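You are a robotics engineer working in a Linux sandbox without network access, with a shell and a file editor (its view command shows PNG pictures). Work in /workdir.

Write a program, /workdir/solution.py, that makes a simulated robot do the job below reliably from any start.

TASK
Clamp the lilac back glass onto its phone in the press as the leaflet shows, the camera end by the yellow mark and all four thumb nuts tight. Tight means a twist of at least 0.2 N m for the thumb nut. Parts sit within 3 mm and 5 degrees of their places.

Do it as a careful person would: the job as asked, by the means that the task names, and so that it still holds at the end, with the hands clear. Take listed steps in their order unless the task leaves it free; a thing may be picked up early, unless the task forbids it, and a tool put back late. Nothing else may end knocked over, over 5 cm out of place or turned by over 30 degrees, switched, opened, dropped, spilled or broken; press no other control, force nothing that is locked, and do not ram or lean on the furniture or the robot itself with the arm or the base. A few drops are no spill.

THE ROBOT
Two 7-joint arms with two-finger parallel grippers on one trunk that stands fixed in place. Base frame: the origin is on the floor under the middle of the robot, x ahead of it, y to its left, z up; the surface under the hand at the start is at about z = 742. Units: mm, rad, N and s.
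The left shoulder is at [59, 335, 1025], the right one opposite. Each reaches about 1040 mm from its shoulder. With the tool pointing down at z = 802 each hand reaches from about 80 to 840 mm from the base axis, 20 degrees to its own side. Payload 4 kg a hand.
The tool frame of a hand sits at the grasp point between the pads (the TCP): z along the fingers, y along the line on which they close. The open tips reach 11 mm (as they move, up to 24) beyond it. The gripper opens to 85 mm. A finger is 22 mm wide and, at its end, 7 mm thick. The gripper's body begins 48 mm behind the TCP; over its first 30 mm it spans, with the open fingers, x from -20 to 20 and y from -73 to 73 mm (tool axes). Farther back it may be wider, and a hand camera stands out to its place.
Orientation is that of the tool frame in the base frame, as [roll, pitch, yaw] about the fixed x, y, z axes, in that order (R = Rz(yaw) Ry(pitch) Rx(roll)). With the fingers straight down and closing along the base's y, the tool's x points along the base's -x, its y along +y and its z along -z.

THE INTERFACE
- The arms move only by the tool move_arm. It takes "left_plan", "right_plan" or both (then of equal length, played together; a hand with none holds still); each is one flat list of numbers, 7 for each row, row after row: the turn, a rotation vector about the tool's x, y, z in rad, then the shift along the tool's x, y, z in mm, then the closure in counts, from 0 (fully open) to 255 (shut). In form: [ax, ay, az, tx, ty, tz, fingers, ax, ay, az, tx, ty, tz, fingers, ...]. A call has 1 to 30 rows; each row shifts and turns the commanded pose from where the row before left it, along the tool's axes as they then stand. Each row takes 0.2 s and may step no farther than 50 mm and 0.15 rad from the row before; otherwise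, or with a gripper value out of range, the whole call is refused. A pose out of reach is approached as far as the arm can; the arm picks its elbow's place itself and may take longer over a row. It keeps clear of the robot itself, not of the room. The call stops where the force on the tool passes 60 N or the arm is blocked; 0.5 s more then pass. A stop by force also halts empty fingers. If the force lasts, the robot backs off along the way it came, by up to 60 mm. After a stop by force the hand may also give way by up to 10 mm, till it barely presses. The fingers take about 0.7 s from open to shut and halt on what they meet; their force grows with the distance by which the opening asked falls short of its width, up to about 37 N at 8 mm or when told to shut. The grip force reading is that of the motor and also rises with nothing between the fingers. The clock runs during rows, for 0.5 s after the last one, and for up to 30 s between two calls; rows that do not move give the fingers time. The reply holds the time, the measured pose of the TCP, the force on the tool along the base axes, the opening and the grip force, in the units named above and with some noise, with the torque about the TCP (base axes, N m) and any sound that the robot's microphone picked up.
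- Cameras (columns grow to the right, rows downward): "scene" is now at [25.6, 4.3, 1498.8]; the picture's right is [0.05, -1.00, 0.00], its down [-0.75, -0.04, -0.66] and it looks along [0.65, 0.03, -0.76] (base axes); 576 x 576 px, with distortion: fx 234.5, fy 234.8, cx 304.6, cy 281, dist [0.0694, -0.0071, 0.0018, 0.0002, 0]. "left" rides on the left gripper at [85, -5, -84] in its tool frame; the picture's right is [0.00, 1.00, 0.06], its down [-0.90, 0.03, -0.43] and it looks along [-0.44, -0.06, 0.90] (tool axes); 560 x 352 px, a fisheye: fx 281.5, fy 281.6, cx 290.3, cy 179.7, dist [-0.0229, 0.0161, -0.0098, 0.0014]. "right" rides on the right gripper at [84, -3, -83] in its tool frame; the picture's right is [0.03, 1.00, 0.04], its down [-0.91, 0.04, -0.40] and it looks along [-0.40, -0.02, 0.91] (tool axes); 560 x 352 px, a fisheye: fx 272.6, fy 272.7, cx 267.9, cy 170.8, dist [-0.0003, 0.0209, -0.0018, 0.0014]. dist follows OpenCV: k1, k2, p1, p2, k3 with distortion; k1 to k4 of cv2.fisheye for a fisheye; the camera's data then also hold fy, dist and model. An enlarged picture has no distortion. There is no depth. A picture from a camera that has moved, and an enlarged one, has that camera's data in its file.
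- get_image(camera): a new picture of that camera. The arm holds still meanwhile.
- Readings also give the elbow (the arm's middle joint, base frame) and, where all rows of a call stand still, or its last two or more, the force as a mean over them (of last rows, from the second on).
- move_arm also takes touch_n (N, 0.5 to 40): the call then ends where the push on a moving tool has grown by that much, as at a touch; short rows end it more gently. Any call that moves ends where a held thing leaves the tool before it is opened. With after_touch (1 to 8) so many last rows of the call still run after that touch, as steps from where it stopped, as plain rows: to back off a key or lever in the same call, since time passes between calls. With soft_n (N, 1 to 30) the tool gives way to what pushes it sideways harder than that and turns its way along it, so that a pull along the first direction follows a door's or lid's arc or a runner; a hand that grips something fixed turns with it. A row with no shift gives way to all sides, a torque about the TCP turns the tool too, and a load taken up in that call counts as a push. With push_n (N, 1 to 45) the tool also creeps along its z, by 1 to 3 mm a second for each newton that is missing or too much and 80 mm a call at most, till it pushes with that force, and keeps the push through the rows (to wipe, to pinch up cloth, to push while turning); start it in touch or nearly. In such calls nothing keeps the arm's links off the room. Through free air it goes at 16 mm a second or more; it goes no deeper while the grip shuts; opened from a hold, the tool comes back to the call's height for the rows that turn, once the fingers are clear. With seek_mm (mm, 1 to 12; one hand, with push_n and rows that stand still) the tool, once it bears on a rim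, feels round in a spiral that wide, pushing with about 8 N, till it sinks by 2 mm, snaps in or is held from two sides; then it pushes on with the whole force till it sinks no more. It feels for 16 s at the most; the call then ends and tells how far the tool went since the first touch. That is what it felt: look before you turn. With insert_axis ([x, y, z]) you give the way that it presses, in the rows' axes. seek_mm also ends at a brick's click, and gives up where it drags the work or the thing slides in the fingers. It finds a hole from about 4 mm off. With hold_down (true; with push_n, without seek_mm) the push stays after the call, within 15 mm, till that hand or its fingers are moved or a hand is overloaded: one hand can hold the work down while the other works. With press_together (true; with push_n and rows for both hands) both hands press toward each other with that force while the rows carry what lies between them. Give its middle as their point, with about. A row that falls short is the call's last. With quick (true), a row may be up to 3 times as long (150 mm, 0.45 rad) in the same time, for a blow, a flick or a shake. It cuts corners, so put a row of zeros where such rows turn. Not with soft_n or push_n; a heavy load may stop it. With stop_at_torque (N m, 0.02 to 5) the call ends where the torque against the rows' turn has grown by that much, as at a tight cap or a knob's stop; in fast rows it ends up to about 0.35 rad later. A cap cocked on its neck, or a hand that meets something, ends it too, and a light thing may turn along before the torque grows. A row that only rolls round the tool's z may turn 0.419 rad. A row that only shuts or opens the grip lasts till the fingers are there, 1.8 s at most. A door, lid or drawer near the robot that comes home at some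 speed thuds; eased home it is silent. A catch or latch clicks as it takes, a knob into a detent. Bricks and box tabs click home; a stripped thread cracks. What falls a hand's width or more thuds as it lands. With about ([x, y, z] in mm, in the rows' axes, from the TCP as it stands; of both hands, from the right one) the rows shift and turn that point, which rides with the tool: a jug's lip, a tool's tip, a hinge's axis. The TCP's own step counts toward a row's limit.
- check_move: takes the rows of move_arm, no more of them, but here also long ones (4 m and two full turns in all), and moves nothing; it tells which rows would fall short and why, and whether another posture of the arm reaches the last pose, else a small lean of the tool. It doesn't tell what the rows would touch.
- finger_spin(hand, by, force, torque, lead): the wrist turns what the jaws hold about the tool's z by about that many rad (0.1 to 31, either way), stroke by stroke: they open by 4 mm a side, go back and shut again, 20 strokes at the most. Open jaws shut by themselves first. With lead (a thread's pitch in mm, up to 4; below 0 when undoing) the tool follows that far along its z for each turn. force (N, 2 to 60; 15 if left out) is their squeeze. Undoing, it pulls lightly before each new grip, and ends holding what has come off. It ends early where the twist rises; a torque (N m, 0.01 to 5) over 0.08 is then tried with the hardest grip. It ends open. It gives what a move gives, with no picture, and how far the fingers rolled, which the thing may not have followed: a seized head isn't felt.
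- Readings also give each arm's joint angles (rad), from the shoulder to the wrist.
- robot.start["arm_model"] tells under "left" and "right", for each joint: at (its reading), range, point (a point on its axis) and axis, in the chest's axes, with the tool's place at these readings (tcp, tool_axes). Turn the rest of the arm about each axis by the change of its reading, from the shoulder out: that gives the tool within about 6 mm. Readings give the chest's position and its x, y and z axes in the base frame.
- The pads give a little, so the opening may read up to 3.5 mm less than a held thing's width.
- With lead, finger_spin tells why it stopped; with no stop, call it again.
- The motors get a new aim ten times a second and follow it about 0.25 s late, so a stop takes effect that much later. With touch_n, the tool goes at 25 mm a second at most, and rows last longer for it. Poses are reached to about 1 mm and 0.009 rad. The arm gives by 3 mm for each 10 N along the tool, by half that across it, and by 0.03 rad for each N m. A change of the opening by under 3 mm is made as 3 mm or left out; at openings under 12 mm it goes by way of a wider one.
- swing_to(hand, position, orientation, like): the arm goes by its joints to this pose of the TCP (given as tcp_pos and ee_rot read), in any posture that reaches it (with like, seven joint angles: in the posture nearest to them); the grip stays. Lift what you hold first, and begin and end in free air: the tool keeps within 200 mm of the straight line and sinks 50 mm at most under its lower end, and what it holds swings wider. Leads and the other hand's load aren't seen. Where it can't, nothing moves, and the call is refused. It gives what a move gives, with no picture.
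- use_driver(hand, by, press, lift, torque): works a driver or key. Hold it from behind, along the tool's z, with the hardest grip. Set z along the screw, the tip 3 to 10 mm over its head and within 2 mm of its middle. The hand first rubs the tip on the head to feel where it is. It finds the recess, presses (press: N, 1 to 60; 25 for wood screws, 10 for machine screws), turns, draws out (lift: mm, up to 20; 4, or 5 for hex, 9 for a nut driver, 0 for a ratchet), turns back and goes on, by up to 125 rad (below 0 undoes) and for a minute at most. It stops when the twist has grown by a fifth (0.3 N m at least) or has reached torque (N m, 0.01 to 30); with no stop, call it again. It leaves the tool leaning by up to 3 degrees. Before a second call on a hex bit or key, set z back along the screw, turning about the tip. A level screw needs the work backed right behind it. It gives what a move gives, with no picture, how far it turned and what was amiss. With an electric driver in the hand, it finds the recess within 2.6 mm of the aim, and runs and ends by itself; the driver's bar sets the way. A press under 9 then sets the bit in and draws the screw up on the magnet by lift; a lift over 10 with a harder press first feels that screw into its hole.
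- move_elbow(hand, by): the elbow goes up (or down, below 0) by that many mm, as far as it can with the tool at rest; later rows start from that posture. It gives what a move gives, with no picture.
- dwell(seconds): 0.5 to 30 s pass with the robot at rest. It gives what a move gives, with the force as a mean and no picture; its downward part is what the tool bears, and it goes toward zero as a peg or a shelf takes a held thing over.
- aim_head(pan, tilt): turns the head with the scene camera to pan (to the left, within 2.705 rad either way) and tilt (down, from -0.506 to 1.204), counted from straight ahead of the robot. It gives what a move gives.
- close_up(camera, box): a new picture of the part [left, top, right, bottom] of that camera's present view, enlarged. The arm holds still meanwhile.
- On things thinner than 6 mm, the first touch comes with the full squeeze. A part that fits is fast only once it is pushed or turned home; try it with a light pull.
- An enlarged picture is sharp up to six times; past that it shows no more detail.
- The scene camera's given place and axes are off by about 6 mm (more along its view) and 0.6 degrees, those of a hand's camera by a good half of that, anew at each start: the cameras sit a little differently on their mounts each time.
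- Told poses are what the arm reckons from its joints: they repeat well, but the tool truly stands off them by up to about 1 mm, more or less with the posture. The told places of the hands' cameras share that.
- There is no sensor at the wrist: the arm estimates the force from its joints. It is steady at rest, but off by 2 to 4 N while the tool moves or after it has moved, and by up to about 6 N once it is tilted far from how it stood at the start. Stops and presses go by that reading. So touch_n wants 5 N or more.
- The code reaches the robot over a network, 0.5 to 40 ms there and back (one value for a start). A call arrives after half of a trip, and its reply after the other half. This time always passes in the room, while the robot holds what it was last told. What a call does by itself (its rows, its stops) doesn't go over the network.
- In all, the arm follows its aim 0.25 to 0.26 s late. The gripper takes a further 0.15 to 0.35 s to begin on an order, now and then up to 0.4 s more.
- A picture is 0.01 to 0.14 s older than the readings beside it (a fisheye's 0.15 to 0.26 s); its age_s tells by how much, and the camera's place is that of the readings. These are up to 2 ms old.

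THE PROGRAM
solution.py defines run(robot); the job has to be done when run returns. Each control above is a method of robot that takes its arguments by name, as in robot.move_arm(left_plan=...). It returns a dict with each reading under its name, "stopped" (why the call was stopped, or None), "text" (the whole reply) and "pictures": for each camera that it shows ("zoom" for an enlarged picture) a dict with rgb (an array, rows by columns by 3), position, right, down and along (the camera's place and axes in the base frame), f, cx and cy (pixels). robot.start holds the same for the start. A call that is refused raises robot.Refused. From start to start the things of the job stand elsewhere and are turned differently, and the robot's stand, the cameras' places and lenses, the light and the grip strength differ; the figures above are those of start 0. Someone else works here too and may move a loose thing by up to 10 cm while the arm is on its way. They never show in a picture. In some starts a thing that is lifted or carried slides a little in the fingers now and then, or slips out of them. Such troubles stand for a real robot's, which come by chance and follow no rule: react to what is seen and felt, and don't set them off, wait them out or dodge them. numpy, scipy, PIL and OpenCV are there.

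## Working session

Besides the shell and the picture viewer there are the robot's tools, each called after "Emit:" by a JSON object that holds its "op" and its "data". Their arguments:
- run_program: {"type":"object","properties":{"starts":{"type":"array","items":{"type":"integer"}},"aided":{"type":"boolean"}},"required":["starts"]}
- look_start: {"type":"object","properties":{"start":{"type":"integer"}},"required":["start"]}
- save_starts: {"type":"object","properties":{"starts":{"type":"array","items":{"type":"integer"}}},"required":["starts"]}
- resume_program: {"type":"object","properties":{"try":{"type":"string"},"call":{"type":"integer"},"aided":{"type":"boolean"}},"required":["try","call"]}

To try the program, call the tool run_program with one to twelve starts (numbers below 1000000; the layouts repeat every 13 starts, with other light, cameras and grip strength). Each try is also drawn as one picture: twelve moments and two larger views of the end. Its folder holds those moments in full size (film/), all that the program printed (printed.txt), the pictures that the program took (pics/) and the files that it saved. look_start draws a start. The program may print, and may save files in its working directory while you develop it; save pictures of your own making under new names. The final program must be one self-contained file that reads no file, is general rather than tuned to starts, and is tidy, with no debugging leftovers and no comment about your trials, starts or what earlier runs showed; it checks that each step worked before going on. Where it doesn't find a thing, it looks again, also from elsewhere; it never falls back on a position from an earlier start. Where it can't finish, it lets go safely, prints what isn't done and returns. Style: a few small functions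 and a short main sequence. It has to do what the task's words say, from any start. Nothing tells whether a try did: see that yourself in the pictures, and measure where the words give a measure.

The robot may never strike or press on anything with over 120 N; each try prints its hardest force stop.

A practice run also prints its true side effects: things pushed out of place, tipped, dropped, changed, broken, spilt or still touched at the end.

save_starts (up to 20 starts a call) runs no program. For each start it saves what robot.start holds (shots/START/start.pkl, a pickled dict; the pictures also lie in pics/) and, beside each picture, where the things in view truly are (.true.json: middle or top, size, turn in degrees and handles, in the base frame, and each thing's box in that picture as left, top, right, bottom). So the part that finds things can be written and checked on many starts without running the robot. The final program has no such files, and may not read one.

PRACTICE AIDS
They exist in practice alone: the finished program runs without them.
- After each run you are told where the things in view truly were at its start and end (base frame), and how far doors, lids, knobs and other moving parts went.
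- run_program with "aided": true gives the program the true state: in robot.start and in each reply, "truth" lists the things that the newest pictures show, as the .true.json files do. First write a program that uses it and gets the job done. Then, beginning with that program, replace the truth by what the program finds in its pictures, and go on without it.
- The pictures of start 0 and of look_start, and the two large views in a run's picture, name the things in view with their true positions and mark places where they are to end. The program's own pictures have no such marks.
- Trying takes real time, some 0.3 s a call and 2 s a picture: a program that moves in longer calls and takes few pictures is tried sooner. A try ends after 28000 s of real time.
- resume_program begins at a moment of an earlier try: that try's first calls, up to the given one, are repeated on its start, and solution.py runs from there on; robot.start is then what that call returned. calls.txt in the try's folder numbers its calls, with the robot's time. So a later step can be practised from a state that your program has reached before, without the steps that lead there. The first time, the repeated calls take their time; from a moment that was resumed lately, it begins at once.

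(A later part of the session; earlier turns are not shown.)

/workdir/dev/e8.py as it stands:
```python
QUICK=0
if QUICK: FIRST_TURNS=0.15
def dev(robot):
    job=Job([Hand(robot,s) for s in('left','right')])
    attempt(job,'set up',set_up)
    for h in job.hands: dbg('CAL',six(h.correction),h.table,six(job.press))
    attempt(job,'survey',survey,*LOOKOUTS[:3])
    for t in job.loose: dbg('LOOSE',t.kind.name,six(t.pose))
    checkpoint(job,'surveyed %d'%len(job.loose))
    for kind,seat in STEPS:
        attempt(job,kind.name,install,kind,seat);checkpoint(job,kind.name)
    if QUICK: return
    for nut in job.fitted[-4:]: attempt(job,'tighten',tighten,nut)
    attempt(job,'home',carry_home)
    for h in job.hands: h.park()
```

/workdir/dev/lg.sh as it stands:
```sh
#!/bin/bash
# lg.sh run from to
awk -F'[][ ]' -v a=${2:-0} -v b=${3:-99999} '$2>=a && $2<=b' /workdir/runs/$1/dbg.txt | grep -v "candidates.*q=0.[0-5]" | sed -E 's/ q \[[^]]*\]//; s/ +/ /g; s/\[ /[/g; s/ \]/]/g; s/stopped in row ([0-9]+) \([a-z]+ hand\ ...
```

```bash
cd /workdir/dev; R=$(ls ../runs | tail -1); grep "RES\|NUTS" ../runs/$R/dbg.txt; n=$(grep -m1 ">> haul" ../runs/$R/dbg.txt | sed 's/\[//; s/ .*//'); ./lg.sh $R $n $((n+16)) 150 | grep -v fit
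```

```text
[39 1324s] RES round 0 ['2.5/2', '2.5/2', '2.5/2', '2.5/2']
[65 1418s] RES round 1 ['2.5/2', '2.5/2', '2.5/2', '1.8/3 0.22 N m']
[89 1518s] RES round 2 ['2.5/2', '2.5/2', '2.5/3', '0.7/2T']
[101 1591s] RES tight ['0.3/2T', '0.0/2T', '0.0/2T', '0.0/2T', '1.0/1']
[112 1662s] RES tight ['0.4/2T', '0.0/2T', '0.0/2T', '1.0/1', '0.2/2T']
[122 1736s] RES tight ['0.0/2T', '0.0/2T', '0.0/2T', '0.0/2T', '0.0/2T']
[132 1812s] RES tight ['0.0/2T', '0.0/2T', '0.0/2T', '0.0/2T', '0.0/2T']
[136 1816s] NUTS before [500.0, -9.0, 766.0] -116.0 0 [(76, 54.0), (65, 54.0), (56, 54.0), (-14, 54.0)]
[16 1251s] l [498.7 82.4 818.2] [-179.9 0.1 40.1] w 37.2 0.1 F [-0.4,0.5,-1.6] Tz 0.22 
[17 1260s] . fing l [498.3 81.2 817.7] [-179.9 0.2 -103.1] w 39.3 0.1 F [-2.1,-0.9,-1.2] Tz 0.36 {'hand': 'left','by': 2.5,'lead': 1,'torque': 0.3,'force': 15} fingers rolled: 2.496 strokes:
[18 1263s] l [479.6 400.6 990.] [179.8 0. -15.] w 39.3 0.0 F [-0.8,-1.4,-2.8] Tz 0.29 
[19 1266s] r [502.3 -98.5 875.9] [179.6 -0.2 28.1] w 39.3 0.0 F [-1.8,-1.2,-0.2] Tz 0.17 
[20 1268s] r [502.2 -99.6 876.] [179.6 -0.2 28.1] w 39.3 0.1 F [-2.5,-1.2,-0.4] Tz 0.07 
[22 1269s] r [502.3 -99.6 875.9] [179.9 0.2 28.1] w 35.9 0.1 F [-1.2,-1.3,0.7] Tz -0.01 
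[23 1272s] r [502.8 -100.1 817.2] [-179.8 0.1 97.9] w 35.9 0.1 F [0.7,-0.2,0.5] Tz 0.1 
[24 1280s] . fing r [502.9 -99.5 817.] [180. -0.1 -45.3] w 39.3 0.0 F [-1.5,-1.6,1.0] Tz 0.08 {'hand': 'right','by': 2.5,'lead': 1,'torque': 0.3,'force': 60} fingers rolled: 2.496 strokes: 2
[25 1283s] r [480.8 -400.4 990.2] [179.9 0. 15.4] w 39.3 0.1 F [-0.8,-0.1,-0.4] Tz 0.0 
[26 1287s] l [574.1 44.5 873.9] [179.9 0.3 -29.2] w 39.3 0.0 F [-1.1,-1.3,-1.4] Tz 0.27 
[27 1288s] l [574.1 44.7 875.2] [179.8 0.2 -29.2] w 39.3 0.1 F [-1.3,-1.1,-1.9] Tz 0.25 
[29 1289s] l [574.1 44.7 875.2] [179.8 0.2 -29.2] w 35.9 0.1 F [-1.3,-1.3,-1.7] Tz 0.25 
[30 1292s] l [573.5 44.3 818.2] [-180. 0.3 40.6] w 35.9 0.0 F [-0.7,0.1,0.4] Tz 0.17 
[31 1301s] . fing l [573.8 44.5 817.9] [179.9 0.1 -102.5] w 39.3 0.0 F [-1.4,-1.6,-1.6] Tz 0.29 {'hand': 'left','by': 2.5,'lead': 1,'torque': 0.3,'force': 60} fingers rolled: 2.496 strokes: 
[32 1305s] l [481. 400.2 988.2] [179.8 0.1 -15.] w 38.7 0.0 F [0.1,-0.5,-1.5] Tz 0.25 
[33 1309s] r [428.8 -62.4 875.1] [-179.9 0.2 36.2] w 39.3 0.1 F [-2.1,-1.5,0.3] Tz 0.13 
[34 1310s] r [427.7 -62.4 876.2] [-179.9 0.2 36.7] w 39.3 0.2 F [-1.8,0.5,0.0] Tz 0.02 
[36 1311s] r [427.7 -62.4 876.1] [-179.9 0.2 36.7] w 35.9 0.0 F [-1.8,0.5,0.0] Tz 0.03 
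[37 1314s] r [428.3 -63.8 817.] [-179.9 0.2 106.3] w 35.9 0.1 F [-2.3,-0.2,-0.1] Tz 0.1 
[38 1316s] r [428.3 -62.8 817.] [-179.9 0.2 106.3] w 35.9 0.0 F [-1.7,-0.9,-0.6] Tz 0.09 
[39 1324s] . fing r [427.5 -62.2 816.9] [180. 0.1 -37.] w 39.3 0.1 F [-1.7,-1.4,1.0] Tz 0.15 {'hand': 'right','by': 2.5,'lead': 1,'torque': 0.3,'force': 15} fingers rolled: 2.496 strokes: 2
[39 1324s] RES round 0 ['2.5/2','2.5/2','2.5/2','2.5/2']
[40 1327s] r [481.8 -399.7 990.8] [-179.8 -0.3 15.1] w 39.3 0.1 F [-1.3,-0.7,-0.6] Tz 0.0 
[41 1331s] l [499. 82. 874.5] [179.7 0.2 -29.8] w 39.3 0.0 F [0.7,-0.9,-1.3] Tz 0.23 
[43 1332s] l [499. 82.1 874.5] [179.7 0.2 -29.8] w 35.9 0.0 F [0.6,-0.9,-1.4] Tz 0.23 
[44 1335s] l [498.9 82.6 817.3] [179.9 0.3 40.] w 35.9 0.0 F [-1.2,-1.4,-0.5] Tz 0.21 
[45 1344s] . fing l [498.6 81.4 817.] [179.9 -0.5 -102.9] w 39.3 0.0 F [-1.9,-1.2,-2.9] Tz 0.16 {'hand': 'left','by': 2.5,'lead': 1,'torque': 0.3,'force': 15} fingers rolled: 2.496 strokes: 
[46 1348s] l [480.9 398.5 990.8] [-179.7 -0.3 -15.2] w 39.3 0.1 F [-0.9,-0.1,-1.4] Tz 0.31 
[47 1351s] r [503.3 -98.2 875.1] [179.9 0. 28.1] w 39.3 0.1 F [-2.4,-0.8,0.2] Tz 0.1 
[48 1352s] r [503.3 -99.6 875.6] [179.9 0. 28.1] w 38.7 0.1 F [-1.6,-0.4,0.3] Tz 0.1 
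[50 1354s] r [503.3 -99.6 875.6] [179.9 0. 28.1] w 35.9 0.0 F [-1.6,-0.3,0.3] Tz 0.11 
[51 1357s] r [503.7 -100.8 816.5] [-179.9 0.1 98.2] w 35.9 0.0 F [-2.1,-0.5,1.5] Tz 0.1 
[52 1366s] . fing r [502.4 -99.1 816.3] [-179.9 0. -44.9] w 39.3 0.0 F [-1.4,-0.9,-1.7] Tz 0.08 {'hand': 'right','by': 2.5,'lead': 1,'torque': 0.3,'force': 60} fingers rolled: 2.496 strokes:
[53 1368s] r [478.8 -399.4 991.3] [179.8 -0.1 15.1] w 39.3 0.0 F [-1.4,-1.0,0.0] Tz 0.11 
[54 1373s] l [573.8 43.5 875.3] [-179.5 0.1 -29.5] w 39.3 0.0 F [-0.1,1.9,-1.4] Tz 0.24 
[56 1374s] l [573.8 43.5 875.3] [-179.5 0.1 -29.5] w 35.9 0.0 F [-0.1,1.9,-1.5] Tz 0.24 
[57 1377s] l [573.4 44.5 818.1] [179.8 -0.1 40.4] w 35.9 0.0 F [-1.1,0.0,-1.9] Tz 0.38 
[58 1386s] . fing l [573.9 44.2 817.2] [-179.9 -0.2 -102.7] w 39.3 0.0 F [-1.6,0.2,-0.7] Tz 0.22 {'hand': 'left','by': 2.5,'lead': 1,'torque': 0.3,'force': 60} fingers rolled: 2.496 strokes:
[59 1390s] l [480.6 399.2 990.7] [-179.7 0. -15.2] w 39.3 0.2 F [-0.8,-2.2,-1.7] Tz 0.22 
[60 1394s] r [428.3 -61.7 876.] [179.8 0.3 36.4] w 39.3 0.1 F [0.1,-0.2,0.7] Tz 0.23 
[62 1395s] r [428.3 -61.6 876.1] [179.8 0.3 36.4] w 35.9 0.0 F [0.0,-0.1,0.7] Tz 0.24 
[63 1398s] r [428.5 -62.7 817.5] [179.9 0.3 105.8] w 35.9 0.0 F [-3.1,0.3,0.4] Tz 0.14 
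[64 1400s] r [428.5 -62.7 817.5] [179.9 0.3 106.3] w 35.9 0.1 F [-3.3,0.7,-0.4] Tz 0.04 
[65 1418s] . fing r [427.8 -62.1 817.1] [-180. 0. -30.6] w 39.3 0.0 F [-0.5,-2.7,1.1] Tz 0.09 {'hand': 'right','by': 2.5,'lead': 1,'torque': 0.3,'force': 15} fingers rolled: 1.798 strokes: 3
[65 1418s] RES round 1 ['2.5/2','2.5/2','2.5/2','1.8/3 0.22 N m']
[66 1420s] r [480.6 -400.9 991.] [-180. -0.1 14.7] w 39.3 0.2 F [-2.7,-0.7,0.3] Tz 0.09 
[67 1425s] l [499.1 81.8 874.9] [-179.7 -0.1 -30.2] w 39.3 0.0 F [-0.8,-0.6,-1.9] Tz 0.22 
[69 1426s] l [499.1 81.8 874.9] [-179.7 -0.1 -30.2] w 35.9 0.0 F [-0.8,-0.8,-1.8] Tz 0.22 
[70 1429s] l [498.4 82.7 818.1] [179.9 0. 39.7] w 35.9 0.0 F [-2.6,-0.3,-2.6] Tz 0.19 
[71 1439s] . fing l [498.5 81.7 817.9] [-179.8 0.4 -103.] w 40.0 0.0 F [-2.0,0.2,-2.4] Tz 0.3 {'hand': 'left','by': 2.5,'lead': 1,'torque': 0.3,'force': 15} fingers rolled: 2.496 strokes: 2
[72 1443s] l [480.8 401.4 988.5] [179.7 0. -15.] w 40.0 0.0 F [0.4,1.1,-2.7] Tz 0.23 
[73 1446s] r [503.2 -99.4 875.8] [179.7 -0.1 27.9] w 39.3 0.0 F [-2.0,-2.0,0.7] Tz 0.12 
[75 1447s] r [503.2 -99.5 875.8] [179.7 -0.1 27.9] w 36.4 0.0 F [-2.0,-2.0,0.6] Tz 0.12 
[76 1450s] r [503.7 -100.1 817.1] [180. 0.1 97.7] w 36.4 0.1 F [-0.9,-1.2,0.0] Tz 0.08 
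[77 1462s] . fing r [503.2 -99.8 816.8] [179.9 0. -45.4] w 40.0 0.0 F [-2.2,-1.8,-0.4] Tz 0.07 {'hand': 'right','by': 2.5,'lead': 1,'torque': 0.3,'force': 60} fingers rolled: 2.496 strokes: 
[78 1464s] r [479.9 -400.3 989.2] [-179.9 -0.3 15.1] w 40.0 0.1 F [-0.6,0.1,0.5] Tz 0.15 
[79 1468s] l [574.1 44. 874.4] [179.8 0. -29.5] w 40.0 0.1 F [-1.1,-0.2,-1.4] Tz 0.18 
[81 1470s] l [573.9 43.9 874.2] [179.7 0. -29.6] w 37.2 0.0 F [-1.1,-0.2,-1.4] Tz 0.2 
[82 1473s] l [573.9 43.7 817.5] [179.8 0.3 40.4] w 37.2 0.2 F [-1.0,-0.5,-1.6] Tz 0.16 
[83 1492s] . fing l [573.8 44.7 817.3] [179.7 -0.1 -44.] w 39.3 0.0 F [-2.5,1.0,-1.3] Tz 0.29 {'hand': 'left','by': 2.5,'lead': 1,'torque': 0.3,'force': 60} fingers rolled: 2.496 strokes: 3
[84 1494s] l [479.7 399.8 990.5] [-179.9 0.2 -15.1] w 39.3 0.0 F [-1.1,-1.6,-2.0] Tz 0.22 
[85 1498s] r [427.6 -62.5 875.7] [-179.9 0.1 36.3] w 40.0 0.0 F [-0.4,-1.8,0.6] Tz 0.17 
[87 1500s] r [427.6 -62.5 875.7] [-179.9 0.1 36.7] w 36.9 0.0 F [-0.4,-1.9,0.6] Tz 0.11 
[88 1503s] r [428.2 -62.8 816.5] [179.8 0. 106.4] w 36.9 0.1 F [-2.1,-1.8,-0.4] Tz 0.07 
[89 1518s] . fing r [428. -62.3 816.6] [179.9 -0.1 99.7] w 41.1 0.0 F [-1.3,0.4,0.8] Tz 0.06 {'hand': 'right','by': 2.5,'lead': 1,'torque': 0.3,'force': 15} fingers rolled: 0.733 strokes: 2 
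[89 1518s] RES round 2 ['2.5/2','2.5/2','2.5/3','0.7/2T']
[90 1521s] r [479.7 -400.1 990.1] [180. -0.2 14.9] w 41.1 0.0 F [-1.9,-1.3,-0.9] Tz 0.23 
[91 1524s] l [498.6 80.8 875.2] [180. 0.2 -30.] w 39.3 0.0 F [-1.1,0.4,-1.4] Tz 0.29 
[93 1526s] l [498.6 80.7 875.2] [180. 0.2 -30.] w 35.9 0.0 F [-1.0,0.3,-1.4] Tz 0.3 
[94 1529s] l [498.5 80.7 817.5] [-180. 0.1 39.9] w 35.9 0.1 F [-0.7,-1.1,-1.7] Tz 0.18 
[95 1530s] l [498.6 82.3 817.6] [-180. 0.1 39.9] w 35.9 0.0 F [-0.8,-1.6,-1.6] Tz 0.21 
[96 1531s] l [498.2 80.9 817.4] [-180. 0.1 39.9] w 35.9 0.0 F [-1.0,-1.0,-1.6] Tz 0.17 
[97 1544s] . fing l [497.6 81.2 817.9] [-179.9 -0.1 20.3] w 41.1 0.0 F [-1.9,1.2,-2.4] Tz 0.08 {'hand': 'left','by': 1,'lead': 1,'torque': 0.25,'force': 15} fingers rolled: 0.349 strokes: 2 
[98 1557s] . fing l [498.1 81.5 818.] [179.9 0. 19.8] w 39.3 0.1 F [-1.0,-0.2,-1.7] Tz 0.28 {'hand': 'left','by': 1,'lead': 1,'torque': 0.25,'force': 60} fingers rolled: 0.0 strokes: 2 stopp
[99 1570s] . fing l [498.5 81.6 818.1] [179.8 0. 19.7] w 39.3 0.1 F [-1.0,-0.8,-1.5] Tz 0.41 {'hand': 'left','by': 2.5,'lead': 1,'torque': 0.25,'force': 60} fingers rolled: 0.017 strokes: 2 
[100 1584s] . fing l [498.7 81.6 818.2] [179.8 0.1 17.7] w 39.3 0.1 F [-1.4,0.4,-1.6] Tz 0.25 {'hand': 'left','by': 1,'lead': 1,'torque': 0.35,'force': 60} fingers rolled: 0.017 strokes: 2 s
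[101 1591s] . fing l [498.9 81.3 818.1] [-179.9 -0.1 -39.5] w 40.0 0.1 F [-0.1,1.0,-1.5] Tz 0.23 {'hand': 'left','by': 1,'lead': 1,'torque': 0.3,'force': 6} fingers rolled: 0.995 strokes: 1
[101 1591s] RES tight ['0.3/2T','0.0/2T','0.0/2T','0.0/2T','1.0/1']
[102 1594s] l [481.1 400.3 987.3] [179.7 -0.1 -15.1] w 40.0 0.0 F [-0.9,-0.6,-3.4] Tz 0.24 
[103 1598s] r [502.8 -98.6 875.9] [179.8 0.2 27.9] w 41.1 0.0 F [-2.9,-0.5,2.3] Tz 0.2 
[105 1599s] r [502.7 -99.3 875.6] [-179.8 -0.1 27.9] w 37.2 0.0 F [-2.1,-0.8,0.8] Tz 0.24 
[106 1602s] r [502.7 -100.3 815.9] [179.9 0.1 97.9] w 37.2 0.1 F [-2.6,-0.6,1.5] Tz 0.18 
[107 1603s] r [503.8 -100.5 817.2] [179.9 0.1 97.9] w 37.2 0.1 F [-2.5,-0.1,1.0] Tz 0.19 
[108 1617s] . fing r [502.9 -100.4 817.3] [-180. 0.1 66.6] w 41.1 0.1 F [-1.5,-0.5,-0.1] Tz 0.14 {'hand': 'right','by': 1,'lead': 1,'torque': 0.25,'force': 15} fingers rolled: 0.401 strokes:
[109 1630s] . fing r [502.9 -100.5 817.3] [179.9 0.2 66.2] w 39.3 0.1 F [-1.1,-0.5,-0.9] Tz 0.15 {'hand': 'right','by': 1,'lead': 1,'torque': 0.25,'force': 60} fingers rolled: 0.017 strokes:
[110 1643s] . fing r [503. -100.2 817.3] [179.8 0.3 63.3] w 39.3 0.1 F [-1.0,-1.1,0.4] Tz 0.06 {'hand': 'right','by': 2.5,'lead': 1,'torque': 0.25,'force': 60} fingers rolled: 0.017 strokes:
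[111 1650s] . fing r [502.9 -100.5 817.] [179.8 0.2 5.8] w 40.0 0.1 F [-3.2,-2.1,0.6] Tz 0.28 {'hand': 'right','by': 1,'lead': 1,'torque': 0.35,'force': 60} fingers rolled: 0.995 strokes: 1
[112 1662s] . fing r [502.6 -99.7 817.6] [179.6 -0.2 -7.1] w 40.0 0.0 F [-0.6,0.1,-0.4] Tz 0.15 {'hand': 'right','by': 1,'lead': 1,'torque': 0.3,'force': 6} fingers rolled: 0.192 strokes: 2 
[112 1662s] RES tight ['0.4/2T','0.0/2T','0.0/2T','1.0/1','0.2/2T']
[113 1665s] r [480.4 -399.3 990.] [179.9 -0.1 15.2] w 40.0 0.1 F [-0.9,0.3,1.0] Tz 0.3 
[114 1670s] l [574.7 44.6 874.5] [179.7 0. -29.6] w 40.0 0.1 F [-0.6,-0.1,-2.2] Tz 0.07 
[116 1671s] l [574.7 44.6 874.5] [179.7 0. -29.6] w 36.9 0.0 F [-0.6,-0.1,-2.3] Tz 0.07 
[117 1674s] l [573.9 45.6 817.3] [179.6 0.2 40.5] w 36.9 0.1 F [-1.3,1.4,-2.8] Tz 0.25 
[118 1686s] . fing l [575. 44.9 817.8] [179.8 0.2 28.] w 40.0 0.1 F [-1.4,-0.1,-2.2] Tz 0.28 {'hand': 'left','by': 1,'lead': 1,'torque': 0.25,'force': 15} fingers rolled: 0.035 strokes: 2 st
[119 1699s] . fing l [575.3 45. 818.] [179.8 0.2 26.] w 39.3 0.0 F [-2.8,-0.7,-2.6] Tz 0.15 {'hand': 'left','by': 1,'lead': 1,'torque': 0.25,'force': 60} fingers rolled: 0.035 strokes: 2 sto
[120 1712s] . fing l [575.4 45. 818.1] [179.8 0.2 24.1] w 39.3 0.1 F [-0.5,0.3,-1.7] Tz 0.19 {'hand': 'left','by': 2.5,'lead': 1,'torque': 0.25,'force': 60} fingers rolled: 0.035 strokes: 2 
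[121 1725s] . fing l [575.5 44.9 818.1] [179.9 0.3 18.2] w 39.3 0.2 F [-1.1,-0.2,-1.8] Tz 0.18 {'hand': 'left','by': 1,'lead': 1,'torque': 0.35,'force': 60} fingers rolled: 0.017 strokes: 2 
[122 1736s] . fing l [575.2 44.6 818.2] [179.9 0.3 14.6] w 39.3 0.0 F [-2.2,0.4,-2.8] Tz 0.01 {'hand': 'left','by': 1,'lead': 1,'torque': 0.3,'force': 6} fingers rolled: 0.017 strokes: 2 sto
[122 1736s] RES tight ['0.0/2T','0.0/2T','0.0/2T','0.0/2T','0.0/2T']
[123 1740s] l [481. 399.3 989.9] [180. 0. -15.] w 39.3 0.1 F [-0.3,-1.3,-2.8] Tz 0.26 
[124 1745s] r [428.4 -62.5 876.6] [-179.9 0. 36.7] w 40.0 0.1 F [-1.5,-1.3,0.6] Tz 0.19 
[126 1746s] r [428. -62.5 876.1] [-179.9 0. 36.7] w 37.2 0.1 F [-0.9,-1.7,0.4] Tz 0.12 
[127 1749s] r [428.6 -63.9 816.7] [180. 0.1 106.4] w 37.2 0.1 F [-1.7,-0.1,0.8] Tz 0.18 
[128 1761s] . fing r [428.3 -64.2 817.1] [180. 0. 97.1] w 40.0 0.0 F [-2.4,0.5,1.3] Tz 0.14 {'hand': 'right','by': 1,'lead': 1,'torque': 0.25,'force': 15} fingers rolled: 0.035 strokes: 2 st
[129 1775s] . fing r [427.9 -64.2 817.5] [180. 0. 94.4] w 39.3 0.2 F [-2.0,-1.3,0.6] Tz 0.15 {'hand': 'right','by': 1,'lead': 1,'torque': 0.25,'force': 60} fingers rolled: 0.017 strokes: 2 s
[130 1788s] . fing r [427.8 -64.2 817.5] [-180. 0.1 92.2] w 39.3 0.1 F [-2.6,0.2,1.2] Tz 0.17 {'hand': 'right','by': 2.5,'lead': 1,'torque': 0.25,'force': 60} fingers rolled: 0.017 strokes: 
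[131 1801s] . fing r [427.6 -64.5 817.5] [-179.9 0.1 86.] w 39.3 0.0 F [-1.4,-1.1,0.3] Tz 0.07 {'hand': 'right','by': 1,'lead': 1,'torque': 0.35,'force': 60} fingers rolled: 0.035 strokes: 2
[132 1812s] . fing r [427.7 -65.1 817.8] [180. -0.1 83.] w 39.3 0.1 F [-2.5,-0.8,0.3] Tz 0.05 {'hand': 'right','by': 1,'lead': 1,'torque': 0.3,'force': 6} fingers rolled: 0.017 strokes: 2 st
[132 1812s] RES tight ['0.0/2T','0.0/2T','0.0/2T','0.0/2T','0.0/2T']
[132 1812s] >> attempt back
[132 1812s] >> find_press
[133 1815s] r [545. -2.4 1050.6] [179.9 0.2 36.4] w 39.3 0.2 F [-1.4,-2.6,0.1] Tz 0.34 
[134 1816s] r [545.1 -2.5 1050.4] [179.9 0.2 36.4] w 85.3 0.1 F [-1.6,-2.6,0.0] Tz 0.34 
[136 1816s] NUTS before [500.0,-9.0,766.0] -116.0 0 [(76,54.0),(65,54.0),(56,54.0),(-14,54.0)]
[136 1816s] PRINT ^^^^^^^^^^^^^^^^^^^^^^^^^^^^^^^^^^^^^^^^^^^^^^^^^^^^^^^
[136 1816s] Traceback (most recent call last):
[136 1816s] PRINT real 1334
```

```bash
cd /workdir/dev; ls; wc -l p*.py harness.py fake.py; cat mk.sh
```

```text
cal1.py
carries.py
e1.py
e10.py
e11.py
e12.py
e13.py
e2.py
e3.py
e4.py
e5.py
e6.py
e7.py
e8.py
e9.py
ed.py
ev.sh
fake.py
geo1.py
harness.py
layouts.py
lg.sh
lib0.py
mk.sh
mont.py
old
p1_head.py
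p2_parts.py
p3_vision.py
p4_hand.py
p5_job.py
p6_pick.py
p7_put.py
p8_main.py
plan.py
rv.py
slides.py
spins.py
t1.py
t2.py
t3.py
t4.py
t5.py
t6.py
vis.py
wr.py
x0.npy
   90 p1_head.py
  140 p2_parts.py
  232 p3_vision.py
  172 p4_hand.py
  222 p5_job.py
  289 p6_pick.py
  154 p7_put.py
   51 p8_main.py
   27 plan.py
   86 harness.py
   93 fake.py
 1556 total
#!/bin/bash
cd /workdir/dev
if [ -n "$1" ]; then cat p[0-9]_*.py harness.py $1 > ../solution.py; else cat p[0-9]_*.py > ../solution.py; fi
python3 -m py_compile ../solution.py
```

```bash
cd /workdir/dev; cat p1_head.py p2_parts.py
```

```text
"""Clamps the back glass onto its phone in the press, in the order of the leaflet.

Poses are 4 x 4 matrices in the base frame, in mm. A part's frame lies in the middle of its
underside, with x along its length, toward the camera end or the yellow mark.
"""
from contextlib import suppress
from dataclasses import dataclass, field
from functools import partial
from itertools import product

import cv2
import numpy as np
from scipy.ndimage import maximum_filter1d
from scipy.optimize import least_squares
from scipy.sparse.csgraph import dijkstra
from scipy.spatial import KDTree
from scipy.spatial.transform import Rotation

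inv, norm = np.linalg.inv, np.linalg.norm


class Replan(Exception):
    """A thing doesn't lie as it was thought to."""


class Retry(Exception):
    """This attempt at a step has failed, and another may work."""


class GiveUp(Exception):
    """The job can't be finished."""


# ---------------------------------------------------------------- geometry

def shift(x=0.0, y=0.0, z=0.0):
    pose = np.eye(4)
    pose[:3, 3] = x, y, z
    return pose


def turn(x=0.0, y=0.0, z=0.0):
    """The turn by a rotation vector, in degrees."""
    pose = np.eye(4)
    pose[:3, :3] = cv2.Rodrigues(np.radians([x, y, z]))[0]
    return pose


def nudge(six):
    return shift(*six[:3]) @ turn(*six[3:6])


def rotvec(pose):
    return Rotation.from_matrix(pose[:3, :3]).as_rotvec(degrees=True)


def apply(pose, points):
    return np.asarray(points, float) @ pose[:3, :3].T + pose[:3, 3]


def bearing(vector):
    return np.degrees(np.arctan2(vector[1], vector[0]))


def yaw_of(pose):
    return bearing(pose[:3, 0])


def apart(pose, other):
    """The level distance between two poses."""
    return norm(pose[:2, 3] - other[:2, 3])


def lean(pose):
    return np.degrees(np.arccos(min(1.0, abs(pose[2, 2]))))


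def wrap(angle, period=360):
    return (angle + period / 2) % period - period / 2


def upright(place, yaw):
    return shift(*place[:3]) @ turn(z=yaw)


def tool_pose(place, yaw, tilt=0.0):
    """Fingers down and the camera toward yaw; with a tilt the fingertips point that way too."""
    return upright(place, yaw) @ turn(y=-tilt) @ turn(x=180)


# ---------------------------------------------------------------- the parts

def rim(length, width, corner, z, at=(0, 0), wall=0.0, bright=0, hole=False, pitch=3.0):
    """Edge points of a rounded rectangle. A row holds the place, the level direction off the face, the
    edge's climb, the height of the wall beneath, and +1 or -1 if the face is surely brighter or darker."""
    corners = np.array([[1, 1], [-1, 1], [-1, -1], [1, -1], [1, 1]]) * (np.array([length, width]) / 2 - corner)
    rows = []
    for side in range(4):
        steps = max(4, int(corner * 1.6 / pitch)) if corner else 0
        for angle in (side + (np.arange(steps) + 0.5) / max(steps, 1)) * np.pi / 2:
            out = np.array([np.cos(angle), np.sin(angle)])
            rows.append([*(corners[side] + corner * out), *out])
        out = np.array([[0, 1], [-1, 0], [0, -1], [1, 0]][side])
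        run = corners[side + 1] - corners[side]
        steps = int(norm(run) / pitch)
        rows += [[*(corners[side] + corner * out + run * (k + 0.5) / steps), *out] for k in range(steps)]
    sign = -1 if hole else 1
    return np.array([[x + at[0], y + at[1], z, sign * u, sign * v, 0, wall, bright] for x, y, u, v in rows])


def disc(diameter, z, at=(0, 0), **how):
    return rim(diameter, diameter, diameter / 2, z, at, pitch=1.5, **how)


def mark(corners, z):
    """Edge points of a bright polygon whose corners run anticlockwise."""
    rows = []
    for a, b in zip(np.array(corners), np.roll(corners, -1, axis=0)):
        u, v = (b - a) / norm(b - a)
        rows += [[*(a + (b - a) * s), z, v, -u, 0, 0, 1] for s in np.linspace(0.12, 0.88, 16)]
    return np.array(rows)


def wheel(diameter, ends, z, flanks=8):
    """Edge points of a cylinder that lies along x at height z: the upper halves of its ends, and its flanks."""
    radius = diameter / 2
    return np.array([[x, radius * np.cos(angle), z + radius * np.sin(angle), -np.sin(angle), 0, np.cos(angle), 0, 0]
                     for x in ends for angle in np.linspace(0.2, np.pi - 0.2, int(diameter) + 2)]
                    + [[x, side * radius, z, 0, side, 0, 0, 0]
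                       for side in (1, -1) for x in np.linspace(ends[0] + 0.8, ends[-1] - 0.8, flanks)])


@dataclass(eq=False)
class Kind:
    name: str
    size: tuple         # length, width and height of the body
    period: int         # the turn after which it looks the same; 0 if it is round
    patch: np.ndarray   # points on its face that show its colour
    colour: tuple       # range of hue in degrees, of saturation, and of brightness against the scene
    edges: np.ndarray
    toppled: bool = False

    @property
    def large(self):
        return self.size[0] > 100


STUDS = [(80, 42), (-80, -42), (80, -42), (-80, 42)]
SIDE_PINS = [(x, y) for x in (30, -45) for y in (33, -33)]
END_PINS = [(x, y) for x in (72, -72) for y in (14, -14)]
BED, STUD_TOP, END_PIN_TOP, KNOB_TOP, KNOB_WIDTH, RACK_HEIGHT, MAT = 16, 60.3, 28, 44, 30, 14, 2

PRESS = Kind("press base", (190, 110, BED), 360, disc(5, BED, (48, 47.5)), (20, 70, 0.35, 1, 0.7, 9), np.vstack(
    [rim(190, 110, 6, BED - 0.5, wall=BED - 0.5, pitch=5), mark([(48, 38), (60.2, 52.3), (35.8, 52.3)], BED)]
    + [disc(4, STUD_TOP, at) for at in STUDS] + [disc(3.5, 32, at, bright=1) for at in SIDE_PINS]
    + [disc(2.5, END_PIN_TOP, at, bright=1) for at in END_PINS]))
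STOP = Kind("end stop", (48, 18, 16), 180, disc(12, 16), (190, 255, 0.25, 1, 0.3, 9), np.vstack(
    [rim(48, 18, 0, 16, wall=16, pitch=1.5)]
    + [disc(5.9, 16, (x, 0), hole=True, bright=1) for x in (14, -14)]))
PAD = Kind("plain pad", (124, 58, 5), 180, rim(100, 44, 9, 5), (-30, 22, 0.4, 1, 0.4, 9),
           rim(124, 58, 3, 5, wall=5))
PHONE = Kind("phone", (124, 58, 8), 360, disc(28, 8, (-6, 0)), (-10, 45, 0.25, 1, 0.4, 9), np.vstack(
    [rim(124, 58, 7, 7, wall=6), rim(113, 47, 3, 8.2), disc(38, 8.2, (-6, 0)),
     disc(18, 8.2, (-6, 0), bright=-1), rim(25, 17, 4, 10, (43, -12))]))
GLASS = Kind("back glass", (124, 58, 1), 360, rim(80, 44, 9, 1, (-15, 0)), (235, 335, 0.1, 0.7, 0.4, 9), np.vstack(
    [rim(124, 58, 7, 1, wall=1), rim(28, 20, 4, 1, (43, -12), wall=1, hole=True, pitch=2)]))
WINDOW_PAD = Kind("windowed pad", (124, 58, 5), 360, rim(80, 44, 9, 5, (-15, 0)), (22, 60, 0.45, 1, 0.6, 9), np.vstack(
    [rim(124, 58, 3, 5, wall=5), rim(28, 20, 4, 5, (43, -12), wall=5, hole=True, pitch=2)]))
PLATE = Kind("pressure plate", (186, 106, 10), 180, disc(90, 10), (-180, 180, 0, 0.4, 0.4, 9), np.vstack(
    [rim(186, 106, 0, 10, wall=10, pitch=4)] + [disc(7.3, 10, at, hole=True) for at in STUDS]))
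SPACER = Kind("spacer", (16, 16, 10), 0, disc(11.4, 10), (-180, 180, 0, 0.42, 1.0, 9), np.vstack(
    [disc(16, 10, wall=10), disc(6.9, 10, hole=True)]))
NUT = Kind("thumb nut", (26, 26, 14), 0, disc(16, 14), (25, 65, 0.3, 1, 0.5, 9), np.vstack(
    [disc(25.2, 14, wall=10.7), disc(5.4, 14, bright=-1)]))

FLAT = (PAD, PHONE, GLASS, WINDOW_PAD)

# The small parts as they may lie after a fall. The top of one that lies on its side faces +x.
LYING_STOP = Kind(STOP.name, (16, 48, 18), 180, disc(10, 18), STOP.colour, rim(16, 48, 0, 18, wall=18, pitch=1.5), True)
LYING_SPACER = Kind(SPACER.name, (10, 16, 16), 180, disc(5, 16), (-180, 180, 0, 0.42, 0.8, 9), wheel(16, (-5, 5), 8), True)
LYING_NUT = Kind(NUT.name, (14, 26, 26), 360, disc(6, 26, (2.5, 0)), (20, 65, 0.3, 1, 0.2, 9), np.vstack(
    [wheel(25.6, (-2.4, 7), 13), wheel(14, (-7,), 13, 0), wheel(6, (-7, 7), 13, 0)]), True)
UPTURNED_NUT = Kind(NUT.name, NUT.size, 0, disc(1.5, 14), (10, 65, 0.68, 1, 0, 9), np.vstack(
    [disc(25.5, 9.8, wall=9.8), disc(14, 14, wall=4.2), disc(6.4, 14), disc(6.4, 14)]), True)
LIES = (STOP, LYING_STOP, *FLAT, PLATE, SPACER, LYING_SPACER, NUT, LYING_NUT, UPTURNED_NUT)

# The steps of the leaflet: each part with its seat in the frame of the press.
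PLATE_TOP, NUT_START, NUT_HOME = 44.7, 58.6, 54.4
STEPS = ([(STOP, upright((x, 0, BED), 90)) for x in (72, -72)]
         + [(PAD, shift(z=BED)), (PHONE, shift(z=21)), (GLASS, shift(z=29)), (WINDOW_PAD, shift(z=30)),
            (PLATE, shift(z=35))]
         + [(SPACER, shift(*stud, PLATE_TOP)) for stud in STUDS] + [(NUT, shift(*stud, NUT_START)) for stud in STUDS])

# How high over its underside the fingertips hold each part.
TIPS = {STOP: 3, PAD: -1.2, PHONE: -1.5, GLASS: -4.5, WINDOW_PAD: -2, PLATE: 22, SPACER: 2, NUT: 3}


def family(kind):
    """A part in all the ways that it may lie."""
    return [other for other in LIES if other.name == kind.name]


@dataclass(eq=False)
class Thing:
    kind: Kind
    pose: np.ndarray


class Load(Thing):
    """A thing between the fingers, in the tool's frame."""

    @property
    def crosswise(self):
        return bool(self.kind.period) and not self.kind.large and abs(self.pose[1, 0]) > 0.7

    @property
    def rolls(self):
        """Whether tilting the hand forward would turn it toward standing."""
        return self.kind.toppled and not self.crosswise and (self.kind.period < 360 or self.pose[0, 0] > 0)

    @property
    def width(self):
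        return KNOB_WIDTH if self.kind is PLATE else self.kind.size[0 if self.crosswise else 1]

    @property
    def wide(self):
        """The opening with which the fingers pass it."""
        return self.width + (14 if self.kind.large else 9)
```

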